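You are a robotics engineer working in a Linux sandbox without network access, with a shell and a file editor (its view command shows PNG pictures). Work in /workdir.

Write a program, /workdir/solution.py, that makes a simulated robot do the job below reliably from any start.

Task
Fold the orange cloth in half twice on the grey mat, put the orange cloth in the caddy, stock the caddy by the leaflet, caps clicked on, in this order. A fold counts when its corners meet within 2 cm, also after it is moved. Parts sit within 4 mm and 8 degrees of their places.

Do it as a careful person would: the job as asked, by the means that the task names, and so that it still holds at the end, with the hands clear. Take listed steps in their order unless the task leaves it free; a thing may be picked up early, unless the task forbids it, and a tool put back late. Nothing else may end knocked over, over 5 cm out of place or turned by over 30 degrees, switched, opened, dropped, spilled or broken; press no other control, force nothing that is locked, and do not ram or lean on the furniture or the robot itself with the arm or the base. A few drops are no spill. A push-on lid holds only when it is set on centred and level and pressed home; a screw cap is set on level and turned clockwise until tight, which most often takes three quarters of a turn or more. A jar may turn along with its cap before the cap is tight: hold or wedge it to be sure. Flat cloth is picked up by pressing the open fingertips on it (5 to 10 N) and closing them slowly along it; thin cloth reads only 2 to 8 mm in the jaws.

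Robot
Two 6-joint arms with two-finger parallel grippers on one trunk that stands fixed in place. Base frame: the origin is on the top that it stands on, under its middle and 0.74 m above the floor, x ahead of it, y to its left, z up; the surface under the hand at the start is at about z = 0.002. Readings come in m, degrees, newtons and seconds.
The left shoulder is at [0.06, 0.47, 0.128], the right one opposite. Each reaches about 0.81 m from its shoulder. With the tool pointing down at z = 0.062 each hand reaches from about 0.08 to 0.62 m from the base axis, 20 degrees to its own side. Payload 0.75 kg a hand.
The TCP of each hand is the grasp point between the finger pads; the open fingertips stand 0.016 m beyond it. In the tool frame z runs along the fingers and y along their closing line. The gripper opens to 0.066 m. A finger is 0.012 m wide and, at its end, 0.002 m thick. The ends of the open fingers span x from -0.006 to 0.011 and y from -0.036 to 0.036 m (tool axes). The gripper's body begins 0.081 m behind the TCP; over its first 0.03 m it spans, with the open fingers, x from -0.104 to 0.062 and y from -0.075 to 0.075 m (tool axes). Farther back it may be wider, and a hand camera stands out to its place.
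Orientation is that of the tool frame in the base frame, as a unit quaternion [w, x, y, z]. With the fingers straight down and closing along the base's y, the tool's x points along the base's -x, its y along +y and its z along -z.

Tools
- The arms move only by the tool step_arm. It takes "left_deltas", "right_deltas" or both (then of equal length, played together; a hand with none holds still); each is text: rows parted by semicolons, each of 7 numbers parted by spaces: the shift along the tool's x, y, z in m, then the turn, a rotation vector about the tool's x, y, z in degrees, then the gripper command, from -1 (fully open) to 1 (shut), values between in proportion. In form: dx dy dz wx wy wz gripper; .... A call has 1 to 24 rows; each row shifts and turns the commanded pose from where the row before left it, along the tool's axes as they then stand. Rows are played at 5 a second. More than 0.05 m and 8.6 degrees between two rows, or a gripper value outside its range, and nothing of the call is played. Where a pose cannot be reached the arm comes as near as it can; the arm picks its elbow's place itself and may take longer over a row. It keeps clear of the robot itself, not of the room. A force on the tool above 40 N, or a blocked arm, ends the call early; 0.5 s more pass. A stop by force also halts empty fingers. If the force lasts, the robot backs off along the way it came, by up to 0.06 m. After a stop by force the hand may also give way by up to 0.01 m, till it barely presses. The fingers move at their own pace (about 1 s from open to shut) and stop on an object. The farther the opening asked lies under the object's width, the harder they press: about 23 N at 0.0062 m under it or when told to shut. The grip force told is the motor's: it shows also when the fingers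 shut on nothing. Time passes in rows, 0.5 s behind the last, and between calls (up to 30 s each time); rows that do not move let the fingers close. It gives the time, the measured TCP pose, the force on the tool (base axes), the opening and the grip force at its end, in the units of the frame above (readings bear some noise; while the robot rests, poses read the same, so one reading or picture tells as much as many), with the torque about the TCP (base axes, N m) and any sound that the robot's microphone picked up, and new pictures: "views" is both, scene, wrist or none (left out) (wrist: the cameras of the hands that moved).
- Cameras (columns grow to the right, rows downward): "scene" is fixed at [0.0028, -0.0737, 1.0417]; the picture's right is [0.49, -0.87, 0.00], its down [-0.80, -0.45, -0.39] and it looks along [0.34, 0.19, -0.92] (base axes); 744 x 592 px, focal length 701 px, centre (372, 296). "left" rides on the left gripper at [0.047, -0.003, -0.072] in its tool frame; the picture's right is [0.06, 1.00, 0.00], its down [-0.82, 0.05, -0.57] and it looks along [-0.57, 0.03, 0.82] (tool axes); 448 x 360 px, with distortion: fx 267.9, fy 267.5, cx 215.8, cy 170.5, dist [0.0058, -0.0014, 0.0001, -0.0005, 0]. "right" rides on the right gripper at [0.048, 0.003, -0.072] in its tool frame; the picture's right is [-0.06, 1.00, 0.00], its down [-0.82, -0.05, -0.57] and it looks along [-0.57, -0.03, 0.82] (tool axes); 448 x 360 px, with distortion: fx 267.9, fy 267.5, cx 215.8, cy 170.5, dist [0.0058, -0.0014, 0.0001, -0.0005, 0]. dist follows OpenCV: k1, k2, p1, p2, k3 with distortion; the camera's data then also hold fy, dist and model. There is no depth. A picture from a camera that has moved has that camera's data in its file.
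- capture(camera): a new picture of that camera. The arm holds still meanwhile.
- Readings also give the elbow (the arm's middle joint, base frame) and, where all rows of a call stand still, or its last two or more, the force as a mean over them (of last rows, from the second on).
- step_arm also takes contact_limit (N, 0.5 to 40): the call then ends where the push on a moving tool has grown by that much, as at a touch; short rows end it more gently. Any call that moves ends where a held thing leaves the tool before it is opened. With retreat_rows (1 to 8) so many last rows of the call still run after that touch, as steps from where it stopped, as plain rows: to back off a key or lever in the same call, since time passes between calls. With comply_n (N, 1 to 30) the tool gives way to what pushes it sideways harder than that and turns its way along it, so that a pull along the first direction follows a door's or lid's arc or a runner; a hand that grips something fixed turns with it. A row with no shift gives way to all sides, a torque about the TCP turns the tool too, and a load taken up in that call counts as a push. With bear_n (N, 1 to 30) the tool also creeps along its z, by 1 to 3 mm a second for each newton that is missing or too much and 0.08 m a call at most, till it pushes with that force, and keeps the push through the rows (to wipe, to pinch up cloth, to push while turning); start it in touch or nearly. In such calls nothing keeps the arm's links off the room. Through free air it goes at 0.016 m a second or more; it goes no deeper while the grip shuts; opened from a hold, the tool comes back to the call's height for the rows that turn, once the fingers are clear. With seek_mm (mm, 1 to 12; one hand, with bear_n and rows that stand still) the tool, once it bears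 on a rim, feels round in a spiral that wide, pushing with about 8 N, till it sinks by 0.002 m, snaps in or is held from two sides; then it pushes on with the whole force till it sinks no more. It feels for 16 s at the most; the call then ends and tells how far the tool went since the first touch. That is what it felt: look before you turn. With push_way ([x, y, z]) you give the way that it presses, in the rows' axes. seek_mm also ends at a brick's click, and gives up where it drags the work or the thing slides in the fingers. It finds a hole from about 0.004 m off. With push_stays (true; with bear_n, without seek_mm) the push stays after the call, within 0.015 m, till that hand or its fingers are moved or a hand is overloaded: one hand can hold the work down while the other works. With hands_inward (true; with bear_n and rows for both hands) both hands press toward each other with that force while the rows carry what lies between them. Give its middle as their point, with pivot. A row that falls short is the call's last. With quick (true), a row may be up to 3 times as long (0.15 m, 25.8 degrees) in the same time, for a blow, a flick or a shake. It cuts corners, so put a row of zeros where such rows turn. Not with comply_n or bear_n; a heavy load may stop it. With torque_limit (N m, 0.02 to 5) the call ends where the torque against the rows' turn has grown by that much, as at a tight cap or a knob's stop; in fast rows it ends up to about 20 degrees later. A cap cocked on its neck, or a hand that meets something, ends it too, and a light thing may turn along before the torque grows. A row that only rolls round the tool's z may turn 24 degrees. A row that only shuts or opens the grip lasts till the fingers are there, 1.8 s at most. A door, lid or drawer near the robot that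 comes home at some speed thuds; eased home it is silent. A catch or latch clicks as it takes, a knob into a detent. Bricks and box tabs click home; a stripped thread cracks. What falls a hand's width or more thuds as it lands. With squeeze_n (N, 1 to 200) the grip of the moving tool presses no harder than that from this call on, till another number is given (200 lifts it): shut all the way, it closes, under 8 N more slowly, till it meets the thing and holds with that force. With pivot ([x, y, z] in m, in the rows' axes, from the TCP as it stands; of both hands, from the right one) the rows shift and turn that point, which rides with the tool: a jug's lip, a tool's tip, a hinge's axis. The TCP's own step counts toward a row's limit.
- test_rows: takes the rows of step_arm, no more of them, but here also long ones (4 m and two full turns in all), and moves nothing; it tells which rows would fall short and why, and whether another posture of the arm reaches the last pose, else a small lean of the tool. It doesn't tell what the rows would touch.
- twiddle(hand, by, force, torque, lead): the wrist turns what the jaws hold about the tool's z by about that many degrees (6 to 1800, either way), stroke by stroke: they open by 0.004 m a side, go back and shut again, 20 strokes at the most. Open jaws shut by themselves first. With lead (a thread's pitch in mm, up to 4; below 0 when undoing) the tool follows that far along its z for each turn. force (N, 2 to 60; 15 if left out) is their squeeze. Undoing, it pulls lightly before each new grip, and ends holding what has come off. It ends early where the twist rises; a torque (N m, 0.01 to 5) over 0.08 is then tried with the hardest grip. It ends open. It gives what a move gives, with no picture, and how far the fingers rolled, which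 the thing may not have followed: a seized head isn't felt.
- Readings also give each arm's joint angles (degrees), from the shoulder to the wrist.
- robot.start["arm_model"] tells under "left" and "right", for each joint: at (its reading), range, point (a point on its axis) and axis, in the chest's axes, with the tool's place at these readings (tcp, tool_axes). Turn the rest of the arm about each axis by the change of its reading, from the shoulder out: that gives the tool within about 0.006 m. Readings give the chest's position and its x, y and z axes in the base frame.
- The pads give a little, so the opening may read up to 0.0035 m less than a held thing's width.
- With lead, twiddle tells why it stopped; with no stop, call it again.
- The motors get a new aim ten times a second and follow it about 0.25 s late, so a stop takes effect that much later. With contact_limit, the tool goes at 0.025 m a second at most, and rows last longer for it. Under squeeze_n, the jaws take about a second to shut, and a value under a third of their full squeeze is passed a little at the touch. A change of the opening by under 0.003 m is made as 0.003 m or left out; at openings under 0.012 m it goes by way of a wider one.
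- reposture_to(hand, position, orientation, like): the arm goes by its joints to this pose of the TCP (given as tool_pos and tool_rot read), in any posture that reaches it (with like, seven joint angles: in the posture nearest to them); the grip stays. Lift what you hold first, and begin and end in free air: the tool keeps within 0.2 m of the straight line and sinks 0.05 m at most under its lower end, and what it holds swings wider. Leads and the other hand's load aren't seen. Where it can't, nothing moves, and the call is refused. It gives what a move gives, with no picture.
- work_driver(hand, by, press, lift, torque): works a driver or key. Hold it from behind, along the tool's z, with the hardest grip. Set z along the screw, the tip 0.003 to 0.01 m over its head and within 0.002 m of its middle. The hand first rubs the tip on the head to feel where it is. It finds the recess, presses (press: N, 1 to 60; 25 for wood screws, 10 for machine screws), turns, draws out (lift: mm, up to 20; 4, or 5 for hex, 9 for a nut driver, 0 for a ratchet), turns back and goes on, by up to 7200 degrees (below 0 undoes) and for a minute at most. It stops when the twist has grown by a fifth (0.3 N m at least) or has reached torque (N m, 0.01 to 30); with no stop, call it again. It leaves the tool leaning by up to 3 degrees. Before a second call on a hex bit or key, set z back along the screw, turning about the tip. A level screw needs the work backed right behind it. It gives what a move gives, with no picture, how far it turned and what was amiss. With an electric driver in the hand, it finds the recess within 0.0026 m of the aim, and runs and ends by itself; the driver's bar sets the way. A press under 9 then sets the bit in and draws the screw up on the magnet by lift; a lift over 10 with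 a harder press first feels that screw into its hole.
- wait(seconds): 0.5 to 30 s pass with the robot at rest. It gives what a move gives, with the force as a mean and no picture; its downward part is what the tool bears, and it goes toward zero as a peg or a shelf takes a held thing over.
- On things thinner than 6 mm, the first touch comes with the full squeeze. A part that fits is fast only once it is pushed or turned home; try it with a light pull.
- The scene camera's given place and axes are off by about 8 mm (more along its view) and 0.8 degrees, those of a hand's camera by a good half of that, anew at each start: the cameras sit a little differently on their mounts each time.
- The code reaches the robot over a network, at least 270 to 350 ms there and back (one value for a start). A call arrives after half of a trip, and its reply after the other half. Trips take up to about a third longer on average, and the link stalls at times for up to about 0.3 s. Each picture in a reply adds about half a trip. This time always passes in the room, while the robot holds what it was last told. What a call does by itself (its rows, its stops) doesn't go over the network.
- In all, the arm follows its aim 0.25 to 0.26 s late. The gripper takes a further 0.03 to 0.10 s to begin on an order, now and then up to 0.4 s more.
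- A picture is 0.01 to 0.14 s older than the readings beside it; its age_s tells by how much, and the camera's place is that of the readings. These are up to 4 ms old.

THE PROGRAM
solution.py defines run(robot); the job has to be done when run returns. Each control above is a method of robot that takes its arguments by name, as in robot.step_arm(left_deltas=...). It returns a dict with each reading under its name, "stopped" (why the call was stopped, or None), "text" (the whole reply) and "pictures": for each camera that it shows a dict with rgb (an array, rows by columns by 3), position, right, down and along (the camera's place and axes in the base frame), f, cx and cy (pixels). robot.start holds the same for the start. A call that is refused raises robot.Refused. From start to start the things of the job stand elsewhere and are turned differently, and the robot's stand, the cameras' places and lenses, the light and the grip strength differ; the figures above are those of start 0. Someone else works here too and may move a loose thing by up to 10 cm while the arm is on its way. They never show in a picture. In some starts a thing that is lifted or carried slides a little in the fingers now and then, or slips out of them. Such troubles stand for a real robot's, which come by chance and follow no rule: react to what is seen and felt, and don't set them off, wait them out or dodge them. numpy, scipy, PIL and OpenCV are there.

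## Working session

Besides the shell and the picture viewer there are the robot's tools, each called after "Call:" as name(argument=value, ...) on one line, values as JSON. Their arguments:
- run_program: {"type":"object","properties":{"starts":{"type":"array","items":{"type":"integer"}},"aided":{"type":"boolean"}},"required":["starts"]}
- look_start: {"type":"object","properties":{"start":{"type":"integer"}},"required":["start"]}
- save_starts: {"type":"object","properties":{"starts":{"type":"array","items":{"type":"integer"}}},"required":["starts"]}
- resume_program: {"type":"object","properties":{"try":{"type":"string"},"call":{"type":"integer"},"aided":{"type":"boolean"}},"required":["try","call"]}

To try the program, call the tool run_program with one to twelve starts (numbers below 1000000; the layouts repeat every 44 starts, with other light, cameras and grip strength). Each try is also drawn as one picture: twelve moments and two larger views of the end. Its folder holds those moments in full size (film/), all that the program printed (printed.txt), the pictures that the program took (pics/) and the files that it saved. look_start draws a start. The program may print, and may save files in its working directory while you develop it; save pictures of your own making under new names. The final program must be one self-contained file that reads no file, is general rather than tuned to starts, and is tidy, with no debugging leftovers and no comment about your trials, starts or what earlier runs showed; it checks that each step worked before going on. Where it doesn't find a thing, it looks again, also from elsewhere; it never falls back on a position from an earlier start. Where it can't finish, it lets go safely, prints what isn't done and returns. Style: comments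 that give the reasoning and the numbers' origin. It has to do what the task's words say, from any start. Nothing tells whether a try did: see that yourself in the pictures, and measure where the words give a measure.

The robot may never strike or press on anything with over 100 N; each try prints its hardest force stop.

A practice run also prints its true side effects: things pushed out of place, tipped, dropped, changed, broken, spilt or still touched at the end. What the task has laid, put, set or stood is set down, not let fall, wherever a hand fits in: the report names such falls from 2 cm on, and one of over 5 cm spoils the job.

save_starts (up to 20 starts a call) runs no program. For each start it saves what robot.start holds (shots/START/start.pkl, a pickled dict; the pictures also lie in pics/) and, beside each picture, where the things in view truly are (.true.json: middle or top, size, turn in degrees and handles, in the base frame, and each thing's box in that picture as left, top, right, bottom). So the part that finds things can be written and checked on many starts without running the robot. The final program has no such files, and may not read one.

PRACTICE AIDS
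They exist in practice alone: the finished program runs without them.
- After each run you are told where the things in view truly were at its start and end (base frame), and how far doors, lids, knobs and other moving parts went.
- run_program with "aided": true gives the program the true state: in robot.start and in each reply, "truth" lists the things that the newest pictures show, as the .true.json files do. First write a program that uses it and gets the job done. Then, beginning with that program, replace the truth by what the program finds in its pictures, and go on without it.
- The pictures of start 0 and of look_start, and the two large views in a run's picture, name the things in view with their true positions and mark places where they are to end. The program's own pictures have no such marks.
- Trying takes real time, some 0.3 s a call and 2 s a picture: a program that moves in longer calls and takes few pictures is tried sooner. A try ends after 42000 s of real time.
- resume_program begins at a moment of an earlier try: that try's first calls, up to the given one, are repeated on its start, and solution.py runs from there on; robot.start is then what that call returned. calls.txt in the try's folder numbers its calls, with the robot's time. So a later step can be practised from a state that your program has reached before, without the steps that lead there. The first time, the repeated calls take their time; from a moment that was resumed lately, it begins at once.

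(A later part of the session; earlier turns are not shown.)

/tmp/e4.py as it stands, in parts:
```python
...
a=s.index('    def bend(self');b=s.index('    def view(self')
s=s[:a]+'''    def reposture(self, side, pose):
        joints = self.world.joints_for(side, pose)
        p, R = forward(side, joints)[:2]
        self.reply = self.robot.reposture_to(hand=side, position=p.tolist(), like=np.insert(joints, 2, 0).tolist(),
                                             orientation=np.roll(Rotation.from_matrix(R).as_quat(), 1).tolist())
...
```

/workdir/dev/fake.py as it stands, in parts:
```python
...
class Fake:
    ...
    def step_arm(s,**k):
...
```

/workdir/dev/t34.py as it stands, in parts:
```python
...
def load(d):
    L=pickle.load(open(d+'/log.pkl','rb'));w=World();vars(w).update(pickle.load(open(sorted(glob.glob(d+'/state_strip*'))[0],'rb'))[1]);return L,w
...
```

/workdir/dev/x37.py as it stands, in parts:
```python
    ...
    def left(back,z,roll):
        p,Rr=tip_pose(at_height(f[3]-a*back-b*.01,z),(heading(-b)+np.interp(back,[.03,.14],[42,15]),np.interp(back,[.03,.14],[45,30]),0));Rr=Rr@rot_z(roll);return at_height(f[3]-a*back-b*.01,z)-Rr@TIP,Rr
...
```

```bash
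cd /workdir; for s in 150 162; do echo == $s; awk '/## black cap/,/RESULT black/' runs/177_start$s/dbg.txt | tail -16 | cut -c1-190; done; echo == 159; awk '/## lid/,/RESULT lid/' runs/177_start159/dbg.txt | tail -16 | cut -c1-190; echo == 145 ok;  awk '/## black cap/,/RESULT black/' runs/177_start145/dbg.txt | tail -12 | cut -c1-190
```

```text
== 150
292  745 l n3 [0.4238 0.0797 0.0903] e [-0.7  0.8 -1.6  0.4  0.1 -0.3] F [2.2, -3.4, -2.7] op 0.0239 25.2  
293  746 l n2 [0.4218 0.0801 0.0891] e [-0.7 -0.6 -0.7  0.1  0.  -0.3] F [7.2, -8.9, -0.2] op 0.0239 25.6  
294  748 l n3 [0.4227 0.0812 0.0854] e [ 0.2  0.5  0.5  0.1  0.  -0.1] F [4.8, -4.4, 0.5] op 0.0239 25.4  
at  [-0.6 -0.8  6.5] 0.5  1
295  749 l n3 [0.423  0.0814 0.0825] e [ 0.5  0.6 -0.4 -0.  -0.1  0.1] F [-1.9, 1.2, -1.3] op 0.0239 25.0  
at  [-0.3 -1.1  3.6] -1.3  1
296  751 l n3 [0.4229 0.0812 0.0797] e [ 0.3  0.5  0.7 -0.1  0.1  0.1] F [-0.4, 2.0, 3.9] op 0.0239 25.3  
at  [-0.5 -0.9  0.7] 3.9  1
297  752 l n3 [0.4233 0.0816 0.0793] e [ 2.4 -0.9  9.9 -1.1 -0.8  0.1] F [-1.1, 0.0, 12.1] op 0.0239 24.7  
at 8 [-0.2 -1.4  0.3] 12.1  1
298  754 l n3 [0.423  0.0813 0.0781] e [ 3.3 -2.5 15.5 -1.6 -1.3  0.1] F [-0.3, -0.7, 15.1] op 0.0239 25.1  ['heard: snap']
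at 13 [-0.3 -1.  -0.9] 15.1  2
299  755 l n3 [0.4236 0.0811 0.0788] e [ 0.6 -0.1  0.7 -0.1 -0.1  0.1] F [4.1, -4.4, -0.9] op 0.0239 25.1  
300  756 l n2 [0.424  0.081  0.0793] e [ 0.3 -0.1  0.5 -0.1 -0.1 -0. ] F [1.6, -1.7, -2.5] op 0.0359 0.1  
301  758 l n3 [0.4233 0.082  0.1078] e [-0.5  1.  -4.4  0.3  0.5  0.2] F [-0.5, -0.8, -3.0] op 0.0359 0.0  
## RESULT black cap [-27.9 -53.1 -33. ] 86 caddy [0.391, 0.171] 2.0
== 162
327  838 l n4 [0.389  0.0162 0.0879] e [ 0.5  0.   2.4 -0.1 -0.1  0.1] F [7.8, -10.6, 0.5] op 0.024 33.0  
at  [-0.2 -0.4  8.4] 0.5  1
328  840 l n3 [0.3888 0.0164 0.0847] e [ 0.3  0.3  1.2 -0.1 -0.   0.1] F [8.0, -11.4, 1.7] op 0.024 33.1  
at  [-0.5 -0.6  5.2] 1.7  1
329  841 l n3 [0.3892 0.016  0.0818] e [ 0.7 -0.1  2.3 -0.1 -0.1  0.1] F [7.9, -11.6, 1.4] op 0.024 32.8  
at  [ 0.1 -0.4  2.3] 1.4  1
330  843 l n3 [0.3884 0.0166 0.0797] e [ 1.3 -1.3  9.1 -1.2 -0.6  0.1] F [3.0, -4.4, 10.8] op 0.024 32.8  
at 8 [-0.9 -0.6  0.2] 10.8  1
331  844 l n3 [0.3884 0.0166 0.0794] e [ 2.2 -2.6 17.9 -1.9 -1.2  0. ] F [-3.2, 5.7, 13.1] op 0.024 32.8  
at 13 [-0.9 -0.6 -0.1] 13.1  1
332  846 l n3 [0.3885 0.0163 0.0782] e [ 3.3 -4.2 24.  -2.7 -1.6  0. ] F [4.0, -5.5, 22.7] op 0.024 33.1  ['heard: snap']
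at 18 [-0.7 -0.3 -1.3] 22.7  2
333  847 l n3 [0.3891 0.0163 0.0788] e [ 0.7  0.1  0.6 -0.2  0.2 -0. ] F [2.8, -5.6, -2.1] op 0.024 32.7  
334  849 l n2 [0.3889 0.0162 0.0793] e [-0.1 -0.1  0.6 -0.3  0.3 -0. ] F [0.8, -2.2, -1.0] op 0.036 0.0  
335  850 l n3 [0.3894 0.0175 0.1126] e [ 0.4  1.2  0.3  0.3 -0.3 -0.1] F [-6.9, 9.8, -3.2] op 0.036 0.0  
## RESULT black cap [ -5.5 -83.7 -72. ] 92 caddy [0.372, 0.11] -10.0
== 159
caddy [-0.4  0.   0.1] [[5, 5], [0, 0]]
399  962 l n2 [0.3172 0.0793 0.062 ] e [-0.7 -1.   0.3  0.   0.1  0.5] F [1.2, -1.3, 1.9] op 0.0344 25.9  
400  963 l n2 [0.3188 0.0808 0.0555] e [ 0.9  0.5 -0.2  0.1 -0.1 -0.3] F [0.1, -1.3, 2.4] op 0.034 26.9  
401  964 l n2 [0.3181 0.0813 0.0529] e [ 0.2  1.  -0.6  0.   0.1  0.1] F [0.0, -0.8, 2.0] op 0.034 25.9  
402  966 l n3 [0.3182 0.0798 0.0497] e [ 0.3 -0.4  1.  -0.2 -0.   0.2] F [0.4, -0.3, 1.9] op 0.034 26.0  
at  [-0.5  0.2  5. ] 1.9  2
403  967 l n3 [0.3182 0.0801 0.0451] e [ 0.3 -0.2  0.5 -0.  -0.   0.2] F [1.4, -1.2, 1.4] op 0.034 25.5  
at  [-0.3  0.2  0.5] 1.4  2
404  969 l n3 [0.3179 0.0803 0.0448] e [ 1.8 -2.8  8.  -1.  -0.8  0.2] F [0.9, -1.9, 10.1] op 0.034 26.2  
at 8 [0.  0.  0.1] 10.1  2
405  970 l n3 [0.3175 0.0802 0.0436] e [ 2.6 -4.8 12.3 -1.6 -1.2  0.1] F [0.1, 0.5, 14.6] op 0.034 25.7  ['heard: snap']
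at 13 [ 0.  -0.4 -1.1] 14.6  3
406  972 l n3 [0.3176 0.0801 0.0444] e [ 0.  -0.1  0.8  0.1 -0.1  0. ] F [2.5, -3.2, -2.2] op 0.034 26.0  
407  973 l n2 [0.3184 0.0802 0.0448] e [ 0.8  0.1  0.4  0.  -0.3  0.3] F [1.8, -2.2, -2.9] op 0.0462 0.0  
408  975 l n3 [0.317  0.0809 0.0735] e [-1.4  0.6 -2.8  0.4  0.4 -0.3] F [0.5, -0.5, -3.9] op 0.0462 0.0  
## RESULT lid [-15.8  19.  -10. ] 48 caddy [0.414, 0.151] -90.0
== 145 ok
355  882 l n3 [0.3222 0.17   0.0855] e [ 1.1 -1.9  2.8 -0.2 -0.5 -0. ] F [0.3, 0.6, 8.3] op 0.0246 26.3  
at  [-3.2  0.8  8.8] 8.3  1
356  883 l n3 [0.3216 0.1702 0.0852] e [ 2.4 -3.8  6.5 -1.  -1.   0.1] F [1.5, -0.4, 11.7] op 0.0246 26.4  
at 8 [-2.8  0.2  8.5] 11.7  1
357  884 l n3 [0.3212 0.1709 0.0839] e [ 3.2 -4.7  9.5 -1.1 -1.3  0.1] F [0.2, 1.4, 16.3] op 0.0246 25.7  
at 13 [-2.  -0.1  7.2] 16.3  1
358  886 l n3 [0.3191 0.1737 0.0733] e [ 2.6 -3.5  4.4 -0.8 -1.   0.3] F [-0.8, 1.4, 10.2] op 0.0246 26.1  ['heard: snap']
at 18 [ 1.2 -1.7 -3.4] 10.2  2
359  887 l n3 [0.3193 0.1734 0.0739] e [ 0.2 -0.3  0.6  0.  -0.2  0.3] F [-1.0, 2.5, -1.9] op 0.0246 25.7  
360  889 l n2 [0.3186 0.1714 0.075 ] e [-0.8 -2.1  1.2 -0.  -0.2 -0. ] F [-0.1, 0.0, -1.6] op 0.0354 0.1  
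361  890 l n3 [0.3183 0.1719 0.1027] e [-0.2  0.4 -5.3  0.2  0.3 -0.1] F [0.7, -0.4, -4.1] op 0.0354 0.2  
## RESULT black cap [ 1.2  0.  -0. ] 0 caddy [0.416, 0.199] -90.0
```

```bash
cd /workdir; ls runs/177_start150 | head -40; ls runs/177_start150/film; grep -n "" runs/177_start150/calls.txt | sed -n 296,306p | cut -c1-330
```

```text
calls.txt
dbg
dbg.txt
film
film.png
log.pkl
pics
printed.txt
solution.py
state_laid_26.pkl
state_laid_45.pkl
state_laid_55.pkl
state_laid_65.pkl
state_laid_96.pkl
state_packet_171.pkl
state_preblackcap_275.pkl
state_preblower_242.pkl
state_prebluecap_212.pkl
state_prebottle_196.pkl
state_prelid_325.pkl
state_prepot_302.pkl
state_pretube_258.pkl
state_strip_115.pkl
state_survey_23.pkl
state_tray_190.pkl
00_0s.png
01_43s.png
02_81s.png
03_113s.png
04_163s.png
05_238s.png
06_335s.png
07_410s.png
08_553s.png
09_650s.png
10_764s.png
11_863s.png
296:296 750.6 s step_arm
297:297 752.1 s step_arm
298:298 753.6 s step_arm
299:299 755.0 s step_arm
300:300 756.5 s step_arm
301:301 758.0 s step_arm
302:302 758.3 s capture
303:303 764.2 s step_arm
304:304 765.4 s step_arm
305:305 767.9 s step_arm
306:306 769.9 s step_arm
```

```bash
cd /workdir; cat > dev/q1.py <<'E'
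import pickle,sys,numpy as np,cv2
sys.path.insert(0,'dev')
for s,rng,names in ((150,range(280,312),('yellow swab tube','black tube cap')),(162,range(315,346),('yellow swab tube','black tube cap')),(159,range(395,413),('green putty pot','green pot lid'))):
    L=pickle.load(open(f'runs/177_start{s}/log.pkl','rb'))
    print('==',s)
    for k in rng:
        if k>=len(L):break
        r=L[k][1]
        ts=[(t['name'][:6],t['centre'],t['tilt']) for t in r.get('truth',[]) if t['name'] in names]
        ex=[l for l in r['text'].split('\n') if l.startswith('heard')]
        if (ts and r.get('pictures')) or ex:print(k,r.get('time_s'),r['_call'][0],ts,ex)
E
python dev/q1.py; python - <<'E'
import pickle
L=pickle.load(open('/workdir/runs/177_start150/log.pkl','rb'))
for k in (299,300,301):print(L[k][1]['_call'])
E
```

```text
== 150
282 719.7 step_arm [('yellow', [0.423, 0.079, 0.044], 0), ('black ', [0.425, 0.337, 0.009], 0)] []
285 733.8 step_arm [('yellow', [0.423, 0.079, 0.044], 0), ('black ', [0.422, 0.079, 0.177], 0)] []
286 735.9 step_arm [('yellow', [0.423, 0.079, 0.044], 0), ('black ', [0.423, 0.078, 0.112], 0)] []
298 753.6 step_arm [('yellow', [0.424, 0.08, 0.044], 0), ('black ', [0.424, 0.08, 0.082], 0)] ['heard: snap']
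302 None capture [('yellow', [0.422, 0.053, 0.05], 86), ('black ', [0.397, 0.024, 0.053], 86)] []
304 765.4 step_arm [('yellow', [0.512, -0.08, 0.015], 90), ('black ', [0.478, -0.098, 0.015], 90)] []
305 767.9 step_arm [('yellow', [0.512, -0.08, 0.015], 90), ('black ', [0.478, -0.098, 0.015], 90)] []
308 772.7 step_arm [('yellow', [0.512, -0.08, 0.015], 90), ('black ', [0.478, -0.098, 0.015], 90)] []
310 780.4 step_arm [('yellow', [0.512, -0.08, 0.015], 90), ('black ', [0.478, -0.098, 0.015], 90)] []
311 782.8 step_arm [('yellow', [0.512, -0.08, 0.015], 90), ('black ', [0.478, -0.098, 0.015], 90)] []
== 162
315 815.2 step_arm [('yellow', [0.386, 0.012, 0.045], 0), ('black ', [0.271, 0.321, 0.258], 12)] []
316 818.0 step_arm [('yellow', [0.386, 0.012, 0.045], 0), ('black ', [0.304, 0.419, 0.259], 11)] []
317 820.5 step_arm [('yellow', [0.386, 0.012, 0.045], 0), ('black ', [0.422, 0.361, 0.261], 12)] []
318 825.3 step_arm [('yellow', [0.386, 0.012, 0.045], 0), ('black ', [0.38, 0.024, 0.175], 1)] []
319 827.3 step_arm [('yellow', [0.386, 0.012, 0.045], 0), ('black ', [0.388, 0.011, 0.112], 1)] []
332 845.8 step_arm [('yellow', [0.386, 0.013, 0.044], 0), ('black ', [0.387, 0.013, 0.082], 0)] ['heard: snap']
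336 None capture [('yellow', [0.357, -0.106, 0.017], 93), ('black ', [0.364, -0.069, 0.015], 92)] []
337 856.5 step_arm [('yellow', [0.357, -0.106, 0.015], 90), ('black ', [0.365, -0.069, 0.015], 90)] ['heard: thud']
338 858.0 step_arm [('yellow', [0.357, -0.106, 0.015], 90), ('black ', [0.365, -0.069, 0.015], 90)] []
339 860.4 step_arm [('yellow', [0.357, -0.106, 0.015], 90), ('black ', [0.365, -0.069, 0.015], 90)] []
342 865.0 step_arm [('yellow', [0.357, -0.106, 0.015], 90), ('black ', [0.365, -0.069, 0.015], 90)] []
344 873.4 step_arm [('yellow', [0.357, -0.106, 0.015], 90), ('black ', [0.365, -0.069, 0.015], 90)] []
== 159
396 953.9 step_arm [('green ', [0.321, 0.079, 0.026], 0), ('green ', [0.437, 0.296, 0.008], 0)] []
397 958.3 step_arm [('green ', [0.321, 0.079, 0.026], 0), ('green ', [0.317, 0.079, 0.18], 0)] []
398 960.5 step_arm [('green ', [0.321, 0.079, 0.026], 0), ('green ', [0.323, 0.079, 0.073], 1)] []
405 970.1 step_arm [('green ', [0.32, 0.08, 0.026], 0), ('green ', [0.32, 0.08, 0.048], 0)] ['heard: snap']
409 None capture [('green ', [0.326, 0.086, 0.036], 48), ('green ', [0.339, 0.096, 0.05], 48)] []
('step_arm', {'left_deltas': '0.002973 0.003489 -0.025048 -1.820516 2.577129 0.152780 1.000000; 0.001600 0.001178 -0.007787 -0.621246 0.843038 0.040538 1.000000; 0.000000 0.000000 0.000000 0.000000 0.000000 0.000000 1.000000', 'views': 'none'})
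('step_arm', {'left_deltas': '0.000652 0.000037 -0.000722 -0.113421 0.149357 -0.179663 0.454545; 0.000000 0.000000 0.000000 0.000000 0.000000 0.000000 -0.090909', 'views': 'none'})
('step_arm', {'left_deltas': '-0.001073 0.000272 -0.010962 0.122245 -0.213853 0.124392 -0.090909; -0.000398 0.000687 -0.010966 -0.003234 -0.008414 0.128876 -0.090909; -0.000391 0.000676 -0.010971 0.000006 -0.005684 0.133757 -0.090909', 'views': 'none'})
```

```bash
cd /workdir; ls -d dev/src_* dev/final_*; grep -l "RESULT" runs/1[4-7]*/dbg.txt | sed 's/_start.*//' | uniq -c; grep -h "RESULT" runs/*/dbg.txt | grep -E "cap|lid" | wc -l;  grep "RESULT" runs/*/dbg.txt | grep -E "cap|lid" | awk -F']' '{split($2,a," "); if (a[1]>8) print}' | cut -c1-150
```

```text
dev/final_176.py
dev/src_141
dev/src_144
dev/src_152
dev/src_156
dev/src_163
dev/src_176
      4 runs/143
      2 runs/144
      6 runs/147
      4 runs/157
      1 runs/170
      2 runs/171
     10 runs/177
165
runs/021_start2/dbg.txt:## RESULT lid [13.5  1.9  4. ] 9
runs/121_start11/dbg.txt:## RESULT black cap [ -77.8 -312.   -47. ] 73 caddy [0.415, 0.2] -90.0
runs/177_start150/dbg.txt:## RESULT black cap [-27.9 -53.1 -33. ] 86 caddy [0.391, 0.171] 2.0
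runs/177_start159/dbg.txt:## RESULT lid [-15.8  19.  -10. ] 48 caddy [0.414, 0.151] -90.0
runs/177_start162/dbg.txt:## RESULT black cap [ -5.5 -83.7 -72. ] 92 caddy [0.372, 0.11] -10.0
```

```bash
cd /workdir; diff <(sed -n '/^def press_on/,/^def put_back/p' dev/src_163/h_stock.py) <(sed -n '/^def press_on/,/^def put_back/p' src/h_stock.py); diff dev/src_163/c_arm.py src/c_arm.py; awk '/## black cap/,/RESULT black/' runs/121_start11/dbg.txt | tail -12 | cut -c1-190
```

```text
9c9,10
<             for force in (8, 13, 18, 23, 28, 33):
---
>             for force in (8, 13, 18):
>                 if force > SOFT[0]: break  #DBG
11,14c12,17
<                 if arms.snaps > snaps or (short > 0.003 and force > 18):
<                     break
<                 arms.push(HAND, (p + UP * short, R), force, 2)
<                 dbg_at(arms, load, aim, force)  #DBG
---
>                 if arms.snaps == snaps and short > -0.002:
>                     arms.push(HAND, (p + UP * short, R), force, 2)
>                     dbg_at(arms, load, aim, force)  #DBG
>             # The fingers slide down a cap at about 17 N, and a stiff one takes 25.
>             if arms.snaps == snaps and (load.height_over(aim) < 0.003 or k == 8):
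>                 press_top(arms, load, aim, yaw)
335  833 l n4 [0.3156 0.1703 0.0821] e [-0.7 -0.3 -0.7  0.3  0.4  0.4] F [-1.6, 2.8, -0.7] op 0.0238 33.3  
at  [-1.4 -1.   5.3] -0.7  1
336  834 l n3 [0.3167 0.1695 0.0788] e [ 0.3 -1.1  2.1  0.1  0.2  0.3] F [-0.5, 0.0, 5.6] op 0.0238 32.5  
at  [-2.5 -0.1  2.1] 5.6  1
337  836 l n3 [0.3159 0.1702 0.0784] e [ 1.6 -2.7  6.2 -0.5 -0.3  0.3] F [-1.2, 1.0, 9.9] op 0.0238 32.7  
at 8 [-1.6 -0.8  1.6] 9.9  1
338  837 l n3 [0.3165 0.1705 0.0774] e [ 3.5 -3.7  9.7 -1.2 -0.7  0.3] F [0.6, 1.0, 15.4] op 0.0238 32.9  ['heard: snap']
at 13 [-1.4 -0.1  0.6] 15.4  2
339  838 l n3 [0.3168 0.1705 0.0786] e [ 0.4 -0.   1.2 -0.   0.2  0.4] F [-1.9, 1.0, -2.8] op 0.0238 32.8  
340  840 l n2 [0.3174 0.1703 0.0795] e [ 0.6 -0.2  0.9 -0.1 -0.1  0.2] F [-1.0, 0.8, -2.6] op 0.0358 0.1  
341  842 l n3 [0.317  0.1703 0.1093] e [-0.3 -0.1 -3.2  0.3  0.3  0.1] F [-1.0, 0.3, -4.1] op 0.0358 0.1  
## RESULT black cap [ -77.8 -312.   -47. ] 73 caddy [0.415, 0.2] -90.0
```

```bash
cd /workdir; for f in runs/177_*/dbg.txt runs/157_*/dbg.txt runs/147_*/dbg.txt; do echo $f; grep -B6 -E "RESULT (blue|black|lid)" $f | grep -E "^(at|top|## RES)" | cut -c1-60 | paste -sd' ' | sed 's/## RESULT/|/g; s/caddy[^a-z]*//g' | cut -c1-330; done
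```

```text
runs/177_start145/dbg.txt
top 19 [ 1.4 -1.2 -0.5] 22.3 1 | blue cap [-0.8  0.   0. ] 0 at 13 [-2.  -0.1  7.2] 16.3  1 at 18 [ 1.2 -1.7 -3.4] 10.2  2 | black cap [ 1.2  0.  -0. ] 0 at 8 [ 0.3 -0.2 -0.6] 11.0  2 at 13 [ 0.  -0.2 -1.8] 18.0  3 | lid [0.3 1.  0. ] 0 
runs/177_start146/dbg.txt
at 8 [-0.1  0.5 -1.3] 7.5  0 at 13 [ 0.4  0.7 -3.2] 15.1  1 | blue cap [ 1.4 -2.4  0. ] 1 at 8 [-1.7 -1.8 -1.2] 11.4  1 at 13 [-1.6 -1.8 -2.3] 14.7  2 | black cap [-0.5  0.1 -0. ] 1 at 8 [ 1.1  1.9 -0.4] 8.4  2 at 13 [ 1.   1.6 -1.5] 15.3  3 | lid [ 1.9 -2.   0. ] 1 
runs/177_start147/dbg.txt
at 13 [ 0.1 -0.9  1.9] 15.1  0 at 18 [ 0.2 -1.   0.8] 20.7  1 | blue cap [ 0.3 -1.   0. ] 0 at 8 [-1.   0.4  0.5] 8.4  1 at 13 [-1.2  0.3 -0.7] 12.0  2 | black cap [ 0.2  1.  -0. ] 0 at 8 [-1.   0.7  0.9] 9.8  2 at 13 [-1.1  0.4 -0.3] 16.6  3 | lid [1.3 1.  0. ] 0 
runs/177_start148/dbg.txt
| blue cap [1.3 1.  0. ] 0 at 8 [-1.5 -0.5 -0.3] 13.8  1 at 13 [-0.5 -1.1 -1.2] 18.9  2 | black cap [-0.8  0.  -0. ] 0 at 8 [ 0.2 -0.6 -0.5] 9.6  2 at 13 [-0.3 -0.3 -1.6] 16.1  3 | lid [-0.8  0.   0. ] 0 
runs/177_start150/dbg.txt
top 25 [ 0.3 -0.1 -2.1] 29.1 1 | blue cap [-0.1  0.4  2. ] 0 at 8 [-0.2 -1.4  0.3] 12.1  1 at 13 [-0.3 -1.  -0.9] 15.1  2 | black cap [-27.9 -53.1 -33. ] 86 at  [-0.1 -0.3  1.3] 9.7  2 at 8 [-0.6 -0.6 -0.2] 14.5  3 | lid [ 2.  -0.6  2. ] 0 
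runs/177_start151/dbg.txt
at 8 [1.  0.5 1.5] 10.1  0 at 13 [0.9 0.3 0.3] 16.9  1 | blue cap [0.3 0.  0. ] 0 at 8 [ 0.   0.  -0.3] 11.2  1 at 13 [-0.2 -0.1 -1.6] 17.5  2 | black cap [ 1.2  1.  -0. ] 0 lid [1.3 0.  0. ] 0 
runs/177_start152/dbg.txt
at 8 [ 0.4  0.2 -1.4] 12.2  0 at 13 [ 0.4  0.5 -2.5] 17.8  1 | blue cap [-0.3 -1.2  0. ] 1 at 8 [ 0.6 -0.5 -1.4] 10.1  1 at 13 [ 0.4 -0.9 -2.5] 17.3  2 | black cap [ 0.8  0.8 -0. ] 1 at 8 [ 1.4  1.3 -1.2] 7.4  2 at 13 [ 1.1  0.8 -2.7] 14.1  3 | lid [ 2.1 -1.2  0. ] 1 
runs/177_start157/dbg.txt
at 13 [0.1 0.3 1. ] 17.6  0 at 18 [ 0.2  0.3 -0. ] 24.8  1 | blue cap [0.3 1.  0. ] 0 black cap [ 1.2  2.  -0. ] 0 at 8 [-1.  -0.2 -0.7] 13.4  2 at 13 [-0.6 -0.6 -1.5] 18.7  3 | lid [1.2 0.  0. ] 0 
runs/177_start159/dbg.txt
at 13 [ 0.6 -0.9  0.5] 17.6  0 at 18 [ 1.1 -0.7 -0.4] 18.7  1 | blue cap [-0.8 -2.   0. ] 0 at 13 [ 0.5 -0.4 -0.9] 16.9  1 at 18 [-0.  -0.6 -1.9] 23.3  2 | black cap [ 0.2  0.  -0. ] 0 at 8 [0.  0.  0.1] 10.1  2 at 13 [ 0.  -0.4 -1.1] 14.6  3 | lid [-15.8  19.  -10. ] 48 
runs/177_start160/dbg.txt

runs/177_start162/dbg.txt
at  [-0.8  0.5  0.8] 4.2  0 at 8 [-0.1  0.8 -0.3] 9.8  1 | blue cap [0.3 1.4 2. ] 0 at 13 [-0.9 -0.6 -0.1] 13.1  1 at 18 [-0.7 -0.3 -1.3] 22.7  2 | black cap [ -5.5 -83.7 -72. ] 92 at 8 [-4.2 -0.1 -1.9] 9.8  2 at 13 [-3.8  0.5 -3.1] 19.8  3 | lid [ 0.7 -0.   2. ] 0 
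runs/177_start163/dbg.txt

runs/157_start108/dbg.txt
at 13 [ 0.8  0.3 -0.9] 15.1  0 at 18 [ 0.4 -0.1 -1.8] 20.5  1 | blue cap [-0.2 -2.1  0. ] 1 at 13 [ 1.3 -0.9 -0.2] 13.0  1 at 18 [ 1.3 -0.9 -0.6] 16.2  2 | black cap [ 1.3 -1.6 -0. ] 1 at 8 [-0.2 -1.1  0.4] 10.8  2 at 13 [-0.2 -1.3 -0.8] 14.7  3 | lid [-0.8  0.5  0. ] 1 
runs/157_start58/dbg.txt
at 8 [ 0.7  1.2 -0.5] 10.9  0 at 13 [ 0.4  1.1 -1.3] 16.1  1 | blue cap [ 1.4 -2.4  0. ] 1 at 8 [ 0.3 -0.1  0.3] 10.3  1 at 13 [-0.   0.1 -0.7] 17.6  2 | black cap [ 0.6 -0.8 -0. ] 1 at 8 [0.1 0.3 0.4] 9.9  2 at 13 [ 0.4  0.1 -0.7] 14.1  3 | lid [ 1.7 -0.   0. ] 1 
runs/157_start64/dbg.txt
at 18 [ 0.1 -0.1  0.4] 14.3  0 at 23 [ 0.7  0.  -6.4] 18.9  1 | blue cap [ 0.8 -2.1  0. ] 1 at 13 [-0.4  0.1 -0.9] 14.8  1 at 18 [-0.2 -0.4 -1.8] 22.1  2 | black cap [-0.2  0.8 -0. ] 1 at 18 [ 0.2  0.8 -0.8] 17.5  2 at 23 [ 0.3  0.2 -2.2] 22.5  3 | lid [0.9 0.8 0. ] 1 
runs/157_start67/dbg.txt
at 13 [-0.5 -0.2  0.4] 16.2  0 at 18 [-0.5 -0.7 -0.4] 20.1  1 | blue cap [0.3 1.  0. ] 0 at 13 [2.5 1.1 0.1] 19.2  1 at 18 [ 4.8  0.7 -3.4] 17.9  2 | black cap [ 0.2  1.  -0. ] 0 at 18 [-0.3 -0.9 -1.6] 20.3  2 at 23 [-0.2 -1.1 -2.4] 21.4  3 | lid [ 0.3 -1.   0. ] 0 
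runs/147_start100/dbg.txt
at 13 [ 0.2 -0.2  0.3] 12.5  0 at 18 [ 0.6 -0.3 -1.6] 18.6  1 | blue cap [-0.8 -1.   0. ] 0 at 8 [-0.3  0.4 -0. ] 11.5  1 at 13 [-0.8  0.7 -1.2] 17.1  2 | black cap [ 1.2  1.  -0. ] 0 at 8 [ 0.7 -1.7  0.7] 10.3  2 at 13 [ 0.8 -1.4 -0.6] 18.9  3 | lid [ 0.3 -1.   0. ] 0 
runs/147_start101/dbg.txt
at 18 [ 0.3 -1.1 -1.1] 19.0  0 at 23 [ 0.6 -1.3 -2.5] 23.7  1 | blue cap [0.3 0.  0. ] 0 at 13 [-2.5  0.7  0.7] 16.5  1 at 18 [-2.5  0.5 -0.2] 23.1  2 | black cap [ 1.2  1.  -0. ] 0 at  [-2.4  0.1  0.1] 1.5  2 at 8 [-2.3  0.2 -1.2] 14.0  3 | lid [1.3 1.  0. ] 0 
runs/147_start102/dbg.txt
at 8 [ 0.4 -0.7 -0.4] 9.4  0 at 13 [-0.5 -0.9 -1.5] 19.0  1 | blue cap [-0.9  0.4  0. ] 1 at 18 [ 1.9 -0.4 -4.5] 17.7  1 at 23 [  2.6   0.1 -12.9] 17.4  2 | black cap [ 1.5  0.3 -0. ] 1 at 13 [0.5 1.  0. ] 16.7  2 at 18 [ 0.6  0.7 -1. ] 19.5  3 | lid [ 1.8 -1.   0. ] 1 
runs/147_start105/dbg.txt
at 8 [ 0.2 -2.3 -0.8] 14.6  0 at 13 [ 0.2 -2.3 -1.6] 15.4  1 | blue cap [ 1.3 -1.   0. ] 0 at 18 [-3.7 -1.4 -2.1] 19.6  1 at 23 [-3.3 -1.5 -3.5] 22.6  2 | black cap [ 0.6  1.5 -0. ] 0 at 18 [ 1.6 -2.8 -3.2] 9.5  2 at 23 [-1.  -3.3 -7.7] 20.4  3 | lid [1.3 0.  0. ] 0 
runs/147_start143/dbg.txt
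at 13 [ 1.  -0.9  0.2] 14.4  0 at 18 [ 1.3 -1.2 -1.3] 19.3  1 | blue cap [ 0.3 -1.   0. ] 0 at 8 [ 0.4 -0.7 -1.1] 13.6  1 at 13 [-0.  -0.7 -2. ] 17.4  2 | black cap [ 0.3  0.  -0. ] 0 at 13 [ 1.  -2.8 -0.9] 7.4  2 at 18 [ 0.3 -2.  -2.4] 21.5  3 | lid [-0.1 -0.8  0. ] 0 
runs/147_start94/dbg.txt
at 13 [-0.5 -2.   0.6] 16.9  0 at 18 [-0.5 -2.2 -0.2] 23.3  1 | blue cap [1.3 0.  0. ] 0 at 8 [-2.  -0.1  0. ] 11.6  1 at 13 [-2.1  0.4 -0.9] 17.0  2 | black cap [ 1.2  1.  -0. ] 0 at 8 [ 1.  -1.2 -0.4] 10.4  2 at 13 [ 0.9 -1.  -1.5] 16.0  3 | lid [-0.7 -1.   0. ] 0 
```

```bash
cd /workdir; cat > dev/q1.py <<'E'
import pickle,sys,numpy as np,cv2
for s,rng,names in (('177_start150',range(297,304),('yellow swab tube','black tube cap')),('177_start162',range(331,338),('yellow swab tube','black tube cap')),('177_start159',range(404,413),('green putty pot','green pot lid')),('121_start11',range(337,344),('yellow swab tube','black tube cap'))):
    try:L=pickle.load(open(f'runs/{s}/log.pkl','rb'))
    except Exception as e:print(e);continue
    print('==',s)
    for k in rng:
        if k>=len(L):break
        r=L[k][1]
        ts=[(t['name'][:6],t['centre'],t['tilt'],t.get('yaw')) for t in r.get('truth',[]) if t['name'] in names]
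        print(k,r.get('time_s'),r['_call'][0],ts,r.get('left_torque'))
print([t for t in L[0][1].get('truth',[])][:1])
E
python dev/q1.py
```

```text
== 177_start150
297 752.1 step_arm [('yellow', [0.424, 0.08, 0.044], 1, 11.0), ('black ', [0.424, 0.08, 0.083], 1, 90.0)] [-0.1, -0.07, -0.01]
298 753.6 step_arm [('yellow', [0.424, 0.08, 0.044], 0, 11.0), ('black ', [0.424, 0.08, 0.082], 0, 90.0)] [-0.08, -0.09, 0.01]
299 755.0 step_arm [('yellow', [0.425, 0.079, 0.045], 0, 11.0), ('black ', [0.425, 0.079, 0.083], 0, 90.0)] [0.05, 0.03, -0.03]
300 756.5 step_arm [('yellow', [0.425, 0.081, 0.046], 5, 11.0), ('black ', [0.427, 0.084, 0.084], 5, 90.0)] [0.13, 0.01, -0.02]
301 758.0 step_arm [('yellow', [0.426, 0.067, 0.055], 45, 9.0), ('black ', [0.427, 0.04, 0.082], 45, 89.0)] [-0.05, -0.14, 0.0]
302 None capture [('yellow', [0.422, 0.053, 0.05], 86, 119.0), ('black ', [0.397, 0.024, 0.053], 86, 139.0)] None
303 764.2 step_arm [('yellow', [0.512, -0.08, 0.015], 90, 118.0), ('black ', [0.478, -0.098, 0.015], 90, 118.0)] [0.2, 0.12, 0.01]
== 177_start162
331 844.4 step_arm [('yellow', [0.386, 0.013, 0.044], 1, -14.0), ('black ', [0.386, 0.014, 0.083], 1, 87.0)] [-0.12, -0.14, -0.02]
332 845.8 step_arm [('yellow', [0.386, 0.013, 0.044], 0, -14.0), ('black ', [0.387, 0.013, 0.082], 0, 86.0)] [0.08, 0.03, 0.03]
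333 847.3 step_arm [('yellow', [0.387, 0.013, 0.045], 1, -14.0), ('black ', [0.387, 0.014, 0.083], 1, 86.0)] [0.1, 0.15, 0.01]
334 849.0 step_arm [('yellow', [0.387, 0.015, 0.046], 5, -17.0), ('black ', [0.389, 0.018, 0.084], 5, 83.0)] [-0.05, -0.09, 0.06]
335 850.4 step_arm [('yellow', [0.383, 0.004, 0.058], 37, -17.0), ('black ', [0.376, -0.017, 0.089], 37, 88.0)] [-0.09, -0.02, 0.03]
336 None capture [('yellow', [0.357, -0.106, 0.017], 93, -11.0), ('black ', [0.364, -0.069, 0.015], 92, -177.0)] None
337 856.5 step_arm [('yellow', [0.357, -0.106, 0.015], 90, -12.0), ('black ', [0.365, -0.069, 0.015], 90, 168.0)] [-0.17, -0.04, -0.02]
== 177_start159
404 968.7 step_arm [('green ', [0.321, 0.08, 0.026], 0, -21.0), ('green ', [0.321, 0.08, 0.049], 0, -63.0)] [0.05, 0.08, 0.02]
405 970.1 step_arm [('green ', [0.32, 0.08, 0.026], 0, -21.0), ('green ', [0.32, 0.08, 0.048], 0, -63.0)] [-0.04, -0.08, -0.01]
406 971.6 step_arm [('green ', [0.32, 0.08, 0.026], 0, -21.0), ('green ', [0.32, 0.08, 0.048], 0, -63.0)] [0.08, 0.08, -0.01]
407 973.0 step_arm [('green ', [0.319, 0.079, 0.029], 5, -21.0), ('green ', [0.317, 0.079, 0.05], 5, -64.0)] [-0.13, -0.05, 0.01]
408 974.6 step_arm [('green ', [0.326, 0.086, 0.036], 48, -29.0), ('green ', [0.339, 0.096, 0.05], 48, -59.0)] [-0.06, -0.1, -0.01]
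409 None capture [('green ', [0.326, 0.086, 0.036], 48, -29.0), ('green ', [0.339, 0.096, 0.05], 48, -59.0)] None
410 976.5 step_arm [('green ', [0.326, 0.086, 0.036], 48, -29.0), ('green ', [0.339, 0.096, 0.05], 48, -59.0)] [0.13, 0.1, 0.02]
411 980.4 step_arm [('green ', [0.326, 0.086, 0.036], 48, -29.0), ('green ', [0.339, 0.096, 0.05], 48, -59.0)] [-0.05, -0.12, 0.0]
[Errno 2] No such file or directory: 'runs/121_start11/log.pkl'
[{'name': 'orange cloth', 'centre': [0.399, -0.179, 0.021], 'corners': [[0.394, -0.242, 0.02], [0.517, -0.229, 0.005], [0.423, -0.075, 0.005], [0.29, -0.17, 0.003]], 'top_z': 0.066, 'own_corners': [[0.29, -0.17, 0.003], [0.356, -0.221, 0.003], [0.517, -0.229, 0.005], [0.423, -0.075, 0.005]], 'lies_open': 0.31}]
```

```bash
cd /workdir; cat > solution.py <<'E'
def run(robot):
    def show(tag,r):
        print(tag,r['time_s'],r['left_opening'],[(t['centre'],t['tilt']) for t in r['truth'] if t['name'] in('yellow swab tube','black tube cap')])
    show('start',robot.start)
    show('relax',robot.step_arm(left_deltas='0.002973 0.003489 -0.025048 -1.820516 2.577129 0.152780 1.000000; 0.001600 0.001178 -0.007787 -0.621246 0.843038 0.040538 1.000000; 0 0 0 0 0 0 1',views='none'))
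    show('open',robot.step_arm(left_deltas='0.000652 0.000037 -0.000722 -0.113421 0.149357 -0.179663 0.454545; 0 0 0 0 0 0 -0.090909',views='none'))
    for k in range(6):show('wait',robot.wait(seconds=.5))
E
```

```text
(no output)
```

Call:
resume_program(try="177_start150", call=298, aided=true)

```text
start 150: the program ran to its end; ended at 765 s after 8 calls; force stops 0; side effects: caddy swabs cap is still touched; picture: runs/178_start150/film.png
truly, at the start (base frame, m): orange cloth middle [0.396, -0.167, 0.018], its own corners [[0.287, -0.156, 0.003], [0.351, -0.202, 0.003], [0.452, -0.263, 0.004], [0.459, -0.04, 0.004]], 40% lying open; caddy top [0.39, 0.202, 0.005], turned 2.0 degrees; white spray bottle middle [0.208, 0.289, 0.048], turned -142.0 degrees; red air blower middle [0.247, 0.454, 0.059], turned 37.0 degrees; yellow swab tube middle [0.282, 0.337, 0.039], turned -176.0 degrees; green putty pot middle [0.119, 0.102, 0.022], turned 179.0 degrees; blue bottle cap middle [0.377, 0.333, 0.015], turned 95.0 degrees; black tube cap middle [0.425, 0.337, 0.009], turned 18.0 degrees; green pot lid middle [0.415, 0.394, 0.008], turned -75.0 degrees; blue data lead middle [0.427, -0.453, 0.002]; blue data plug middle [0.403, -0.545, 0.004], turned 90.0 degrees; yellow data lead middle [0.33, -0.453, 0.002]; yellow data plug middle [0.354, -0.545, 0.004], turned 90.0 degrees; blue data plug middle [0.451, -0.545, 0.004], turned 90.0 degrees; yellow data plug middle [0.306, -0.545, 0.004], turned 90.0 degrees; leaflet middle [0.621, 0.302, 0.133], turned -86.0 degrees
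truly, at the end (base frame, m): orange cloth middle [0.392, 0.22, 0.009], its own corners [[0.329, 0.149, 0.012], [0.345, 0.146, 0.014], [0.337, 0.144, 0.006], [0.344, 0.142, 0.011]], 25% lying open; grey mat top [0.375, -0.145, 0.002], turned -90.0 degrees; caddy top [0.39, 0.202, 0.005], turned 2.0 degrees; white spray bottle middle [0.324, 0.075, 0.054], turned -152.0 degrees; red air blower middle [0.376, 0.078, 0.065], turned 84.0 degrees; green putty pot middle [0.119, 0.102, 0.022], turned 179.0 degrees; blue bottle cap middle [0.324, 0.075, 0.093], turned -14.0 degrees; black tube cap middle [0.427, 0.084, 0.086], turned 90.0 degrees; green pot lid middle [0.415, 0.394, 0.008], turned -75.0 degrees; teal cleaning caddy middle [0.391, 0.171, 0.018], turned 2.0 degrees; yellow data lead middle [0.33, -0.453, 0.002]; red data lead middle [0.233, -0.453, 0.002]; yellow data plug middle [0.306, -0.545, 0.004], turned 90.0 degrees; leaflet middle [0.621, 0.302, 0.133], turned -86.0 degrees; yellow data plug middle [0.354, -0.545, 0.004], turned 90.0 degrees; blue data lead middle [0.427, -0.453, 0.002]
start 753.6 0.0239 [([0.424, 0.08, 0.044], 0), ([0.424, 0.08, 0.082], 0)]
relax 755.0 0.0239 [([0.425, 0.079, 0.045], 0), ([0.425, 0.079, 0.083], 0)]
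open 756.5 0.0359 [([0.425, 0.081, 0.046], 5), ([0.427, 0.084, 0.084], 5)]
wait 757.9 0.0359 [([0.425, 0.081, 0.046], 5), ([0.427, 0.084, 0.084], 4)]
wait 759.3 0.0359 [([0.426, 0.081, 0.046], 5), ([0.427, 0.084, 0.085], 4)]
wait 760.6 0.0359 [([0.426, 0.081, 0.047], 4), ([0.427, 0.084, 0.085], 4)]
wait 762.0 0.0359 [([0.426, 0.081, 0.047], 4), ([0.427, 0.084, 0.085], 4)]
wait 763.5 0.0359 [([0.426, 0.081, 0.048], 4), ([0.427, 0.084, 0.086], 4)]
wait 765.0 0.0359 [([0.426, 0.081, 0.048], 4), ([0.427, 0.084, 0.086], 4)]
```

```bash
cd /workdir; cat > solution.py <<'E'
import cv2
def run(robot):
    def show(tag,r):
        print(tag,r['left_opening'],r['left_grasp_force'],[(t['centre'],t['tilt']) for t in r['truth'] if t['name'] in('black tube cap',)]);return r
    show('relax',robot.step_arm(left_deltas='0.002973 0.003489 -0.025048 -1.820516 2.577129 0.152780 1.000000; 0.001600 0.001178 -0.007787 -0.621246 0.843038 0.040538 1.000000; 0 0 0 0 0 0 1',views='none'))
    show('open',robot.step_arm(left_deltas='0.000652 0.000037 -0.000722 -0.113421 0.149357 -0.179663 0.454545; 0 0 0 0 0 0 -0.090909',views='wrist'))
    for o in (.040,.044,.048,.054,.060,.066):show(o,robot.step_arm(left_deltas='0 0 0 0 0 0 %f'%(1-2*o/.066),views='wrist' if o==.044 else 'none'))
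E
```

```text
(no output)
```

Call:
resume_program(try="177_start150", call=298, aided=true)

```text
start 150: the program ran to its end; ended at 765 s after 8 calls; force stops 0; side effects: caddy swabs cap is still touched; picture: runs/179_start150/film.png
truly, at the start (base frame, m): orange cloth middle [0.396, -0.167, 0.018], its own corners [[0.287, -0.156, 0.003], [0.351, -0.202, 0.003], [0.452, -0.263, 0.004], [0.459, -0.04, 0.004]], 40% lying open; caddy top [0.39, 0.202, 0.005], turned 2.0 degrees; white spray bottle middle [0.208, 0.289, 0.048], turned -142.0 degrees; red air blower middle [0.247, 0.454, 0.059], turned 37.0 degrees; yellow swab tube middle [0.282, 0.337, 0.039], turned -176.0 degrees; green putty pot middle [0.119, 0.102, 0.022], turned 179.0 degrees; blue bottle cap middle [0.377, 0.333, 0.015], turned 95.0 degrees; black tube cap middle [0.425, 0.337, 0.009], turned 18.0 degrees; green pot lid middle [0.415, 0.394, 0.008], turned -75.0 degrees; blue data lead middle [0.427, -0.453, 0.002]; blue data plug middle [0.403, -0.545, 0.004], turned 90.0 degrees; yellow data lead middle [0.33, -0.453, 0.002]; yellow data plug middle [0.354, -0.545, 0.004], turned 90.0 degrees; blue data plug middle [0.451, -0.545, 0.004], turned 90.0 degrees; yellow data plug middle [0.306, -0.545, 0.004], turned 90.0 degrees; leaflet middle [0.621, 0.302, 0.133], turned -86.0 degrees
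truly, at the end (base frame, m): orange cloth middle [0.392, 0.22, 0.009], its own corners [[0.329, 0.149, 0.012], [0.345, 0.146, 0.014], [0.337, 0.144, 0.006], [0.344, 0.142, 0.011]], 25% lying open; grey mat top [0.375, -0.145, 0.002], turned -90.0 degrees; white spray bottle middle [0.324, 0.075, 0.054], turned -152.0 degrees; red air blower middle [0.376, 0.078, 0.065], turned 84.0 degrees; yellow swab tube middle [0.428, 0.087, 0.054], turned 10.0 degrees; green putty pot middle [0.119, 0.102, 0.022], turned 179.0 degrees; blue bottle cap middle [0.324, 0.075, 0.093], turned -14.0 degrees; black tube cap middle [0.432, 0.097, 0.09], turned 90.0 degrees; green pot lid middle [0.415, 0.394, 0.008], turned -75.0 degrees; teal cleaning caddy middle [0.391, 0.171, 0.018], turned 2.0 degrees; yellow data lead middle [0.33, -0.453, 0.002]; red data lead middle [0.233, -0.453, 0.002]; yellow data plug middle [0.306, -0.545, 0.004], turned 90.0 degrees; leaflet middle [0.621, 0.302, 0.133], turned -86.0 degrees; yellow data plug middle [0.354, -0.545, 0.004], turned 90.0 degrees; blue data lead middle [0.427, -0.453, 0.002]
relax 0.0239 25.2 [([0.425, 0.079, 0.083], 0)]
open 0.0359 0.1 [([0.427, 0.084, 0.084], 5)]
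0.04 0.04 0.1 [([0.428, 0.085, 0.085], 6)]
0.044 0.0439 0.0 [([0.428, 0.087, 0.085], 8)]
0.048 0.0481 0.0 [([0.429, 0.089, 0.088], 9)]
0.054 0.0541 0.0 [([0.43, 0.092, 0.089], 12)]
0.06 0.0598 0.1 [([0.431, 0.095, 0.09], 14)]
0.066 0.0658 0.2 [([0.432, 0.097, 0.09], 16)]
```

```bash
cd /workdir; ls runs/179_start150/pics | grep png; python - <<'E'
import cv2,glob,numpy as np
f=sorted(glob.glob('/workdir/runs/179_start150/pics/*left.png'))[-2:]
cv2.imwrite('/workdir/dev/v/a.png',np.hstack([cv2.resize(cv2.imread(x)[50:250,110:330],None,fx=3,fy=3,interpolation=cv2.INTER_CUBIC) for x in f]))
E
```

```text
350_left.png
352_left.png
```

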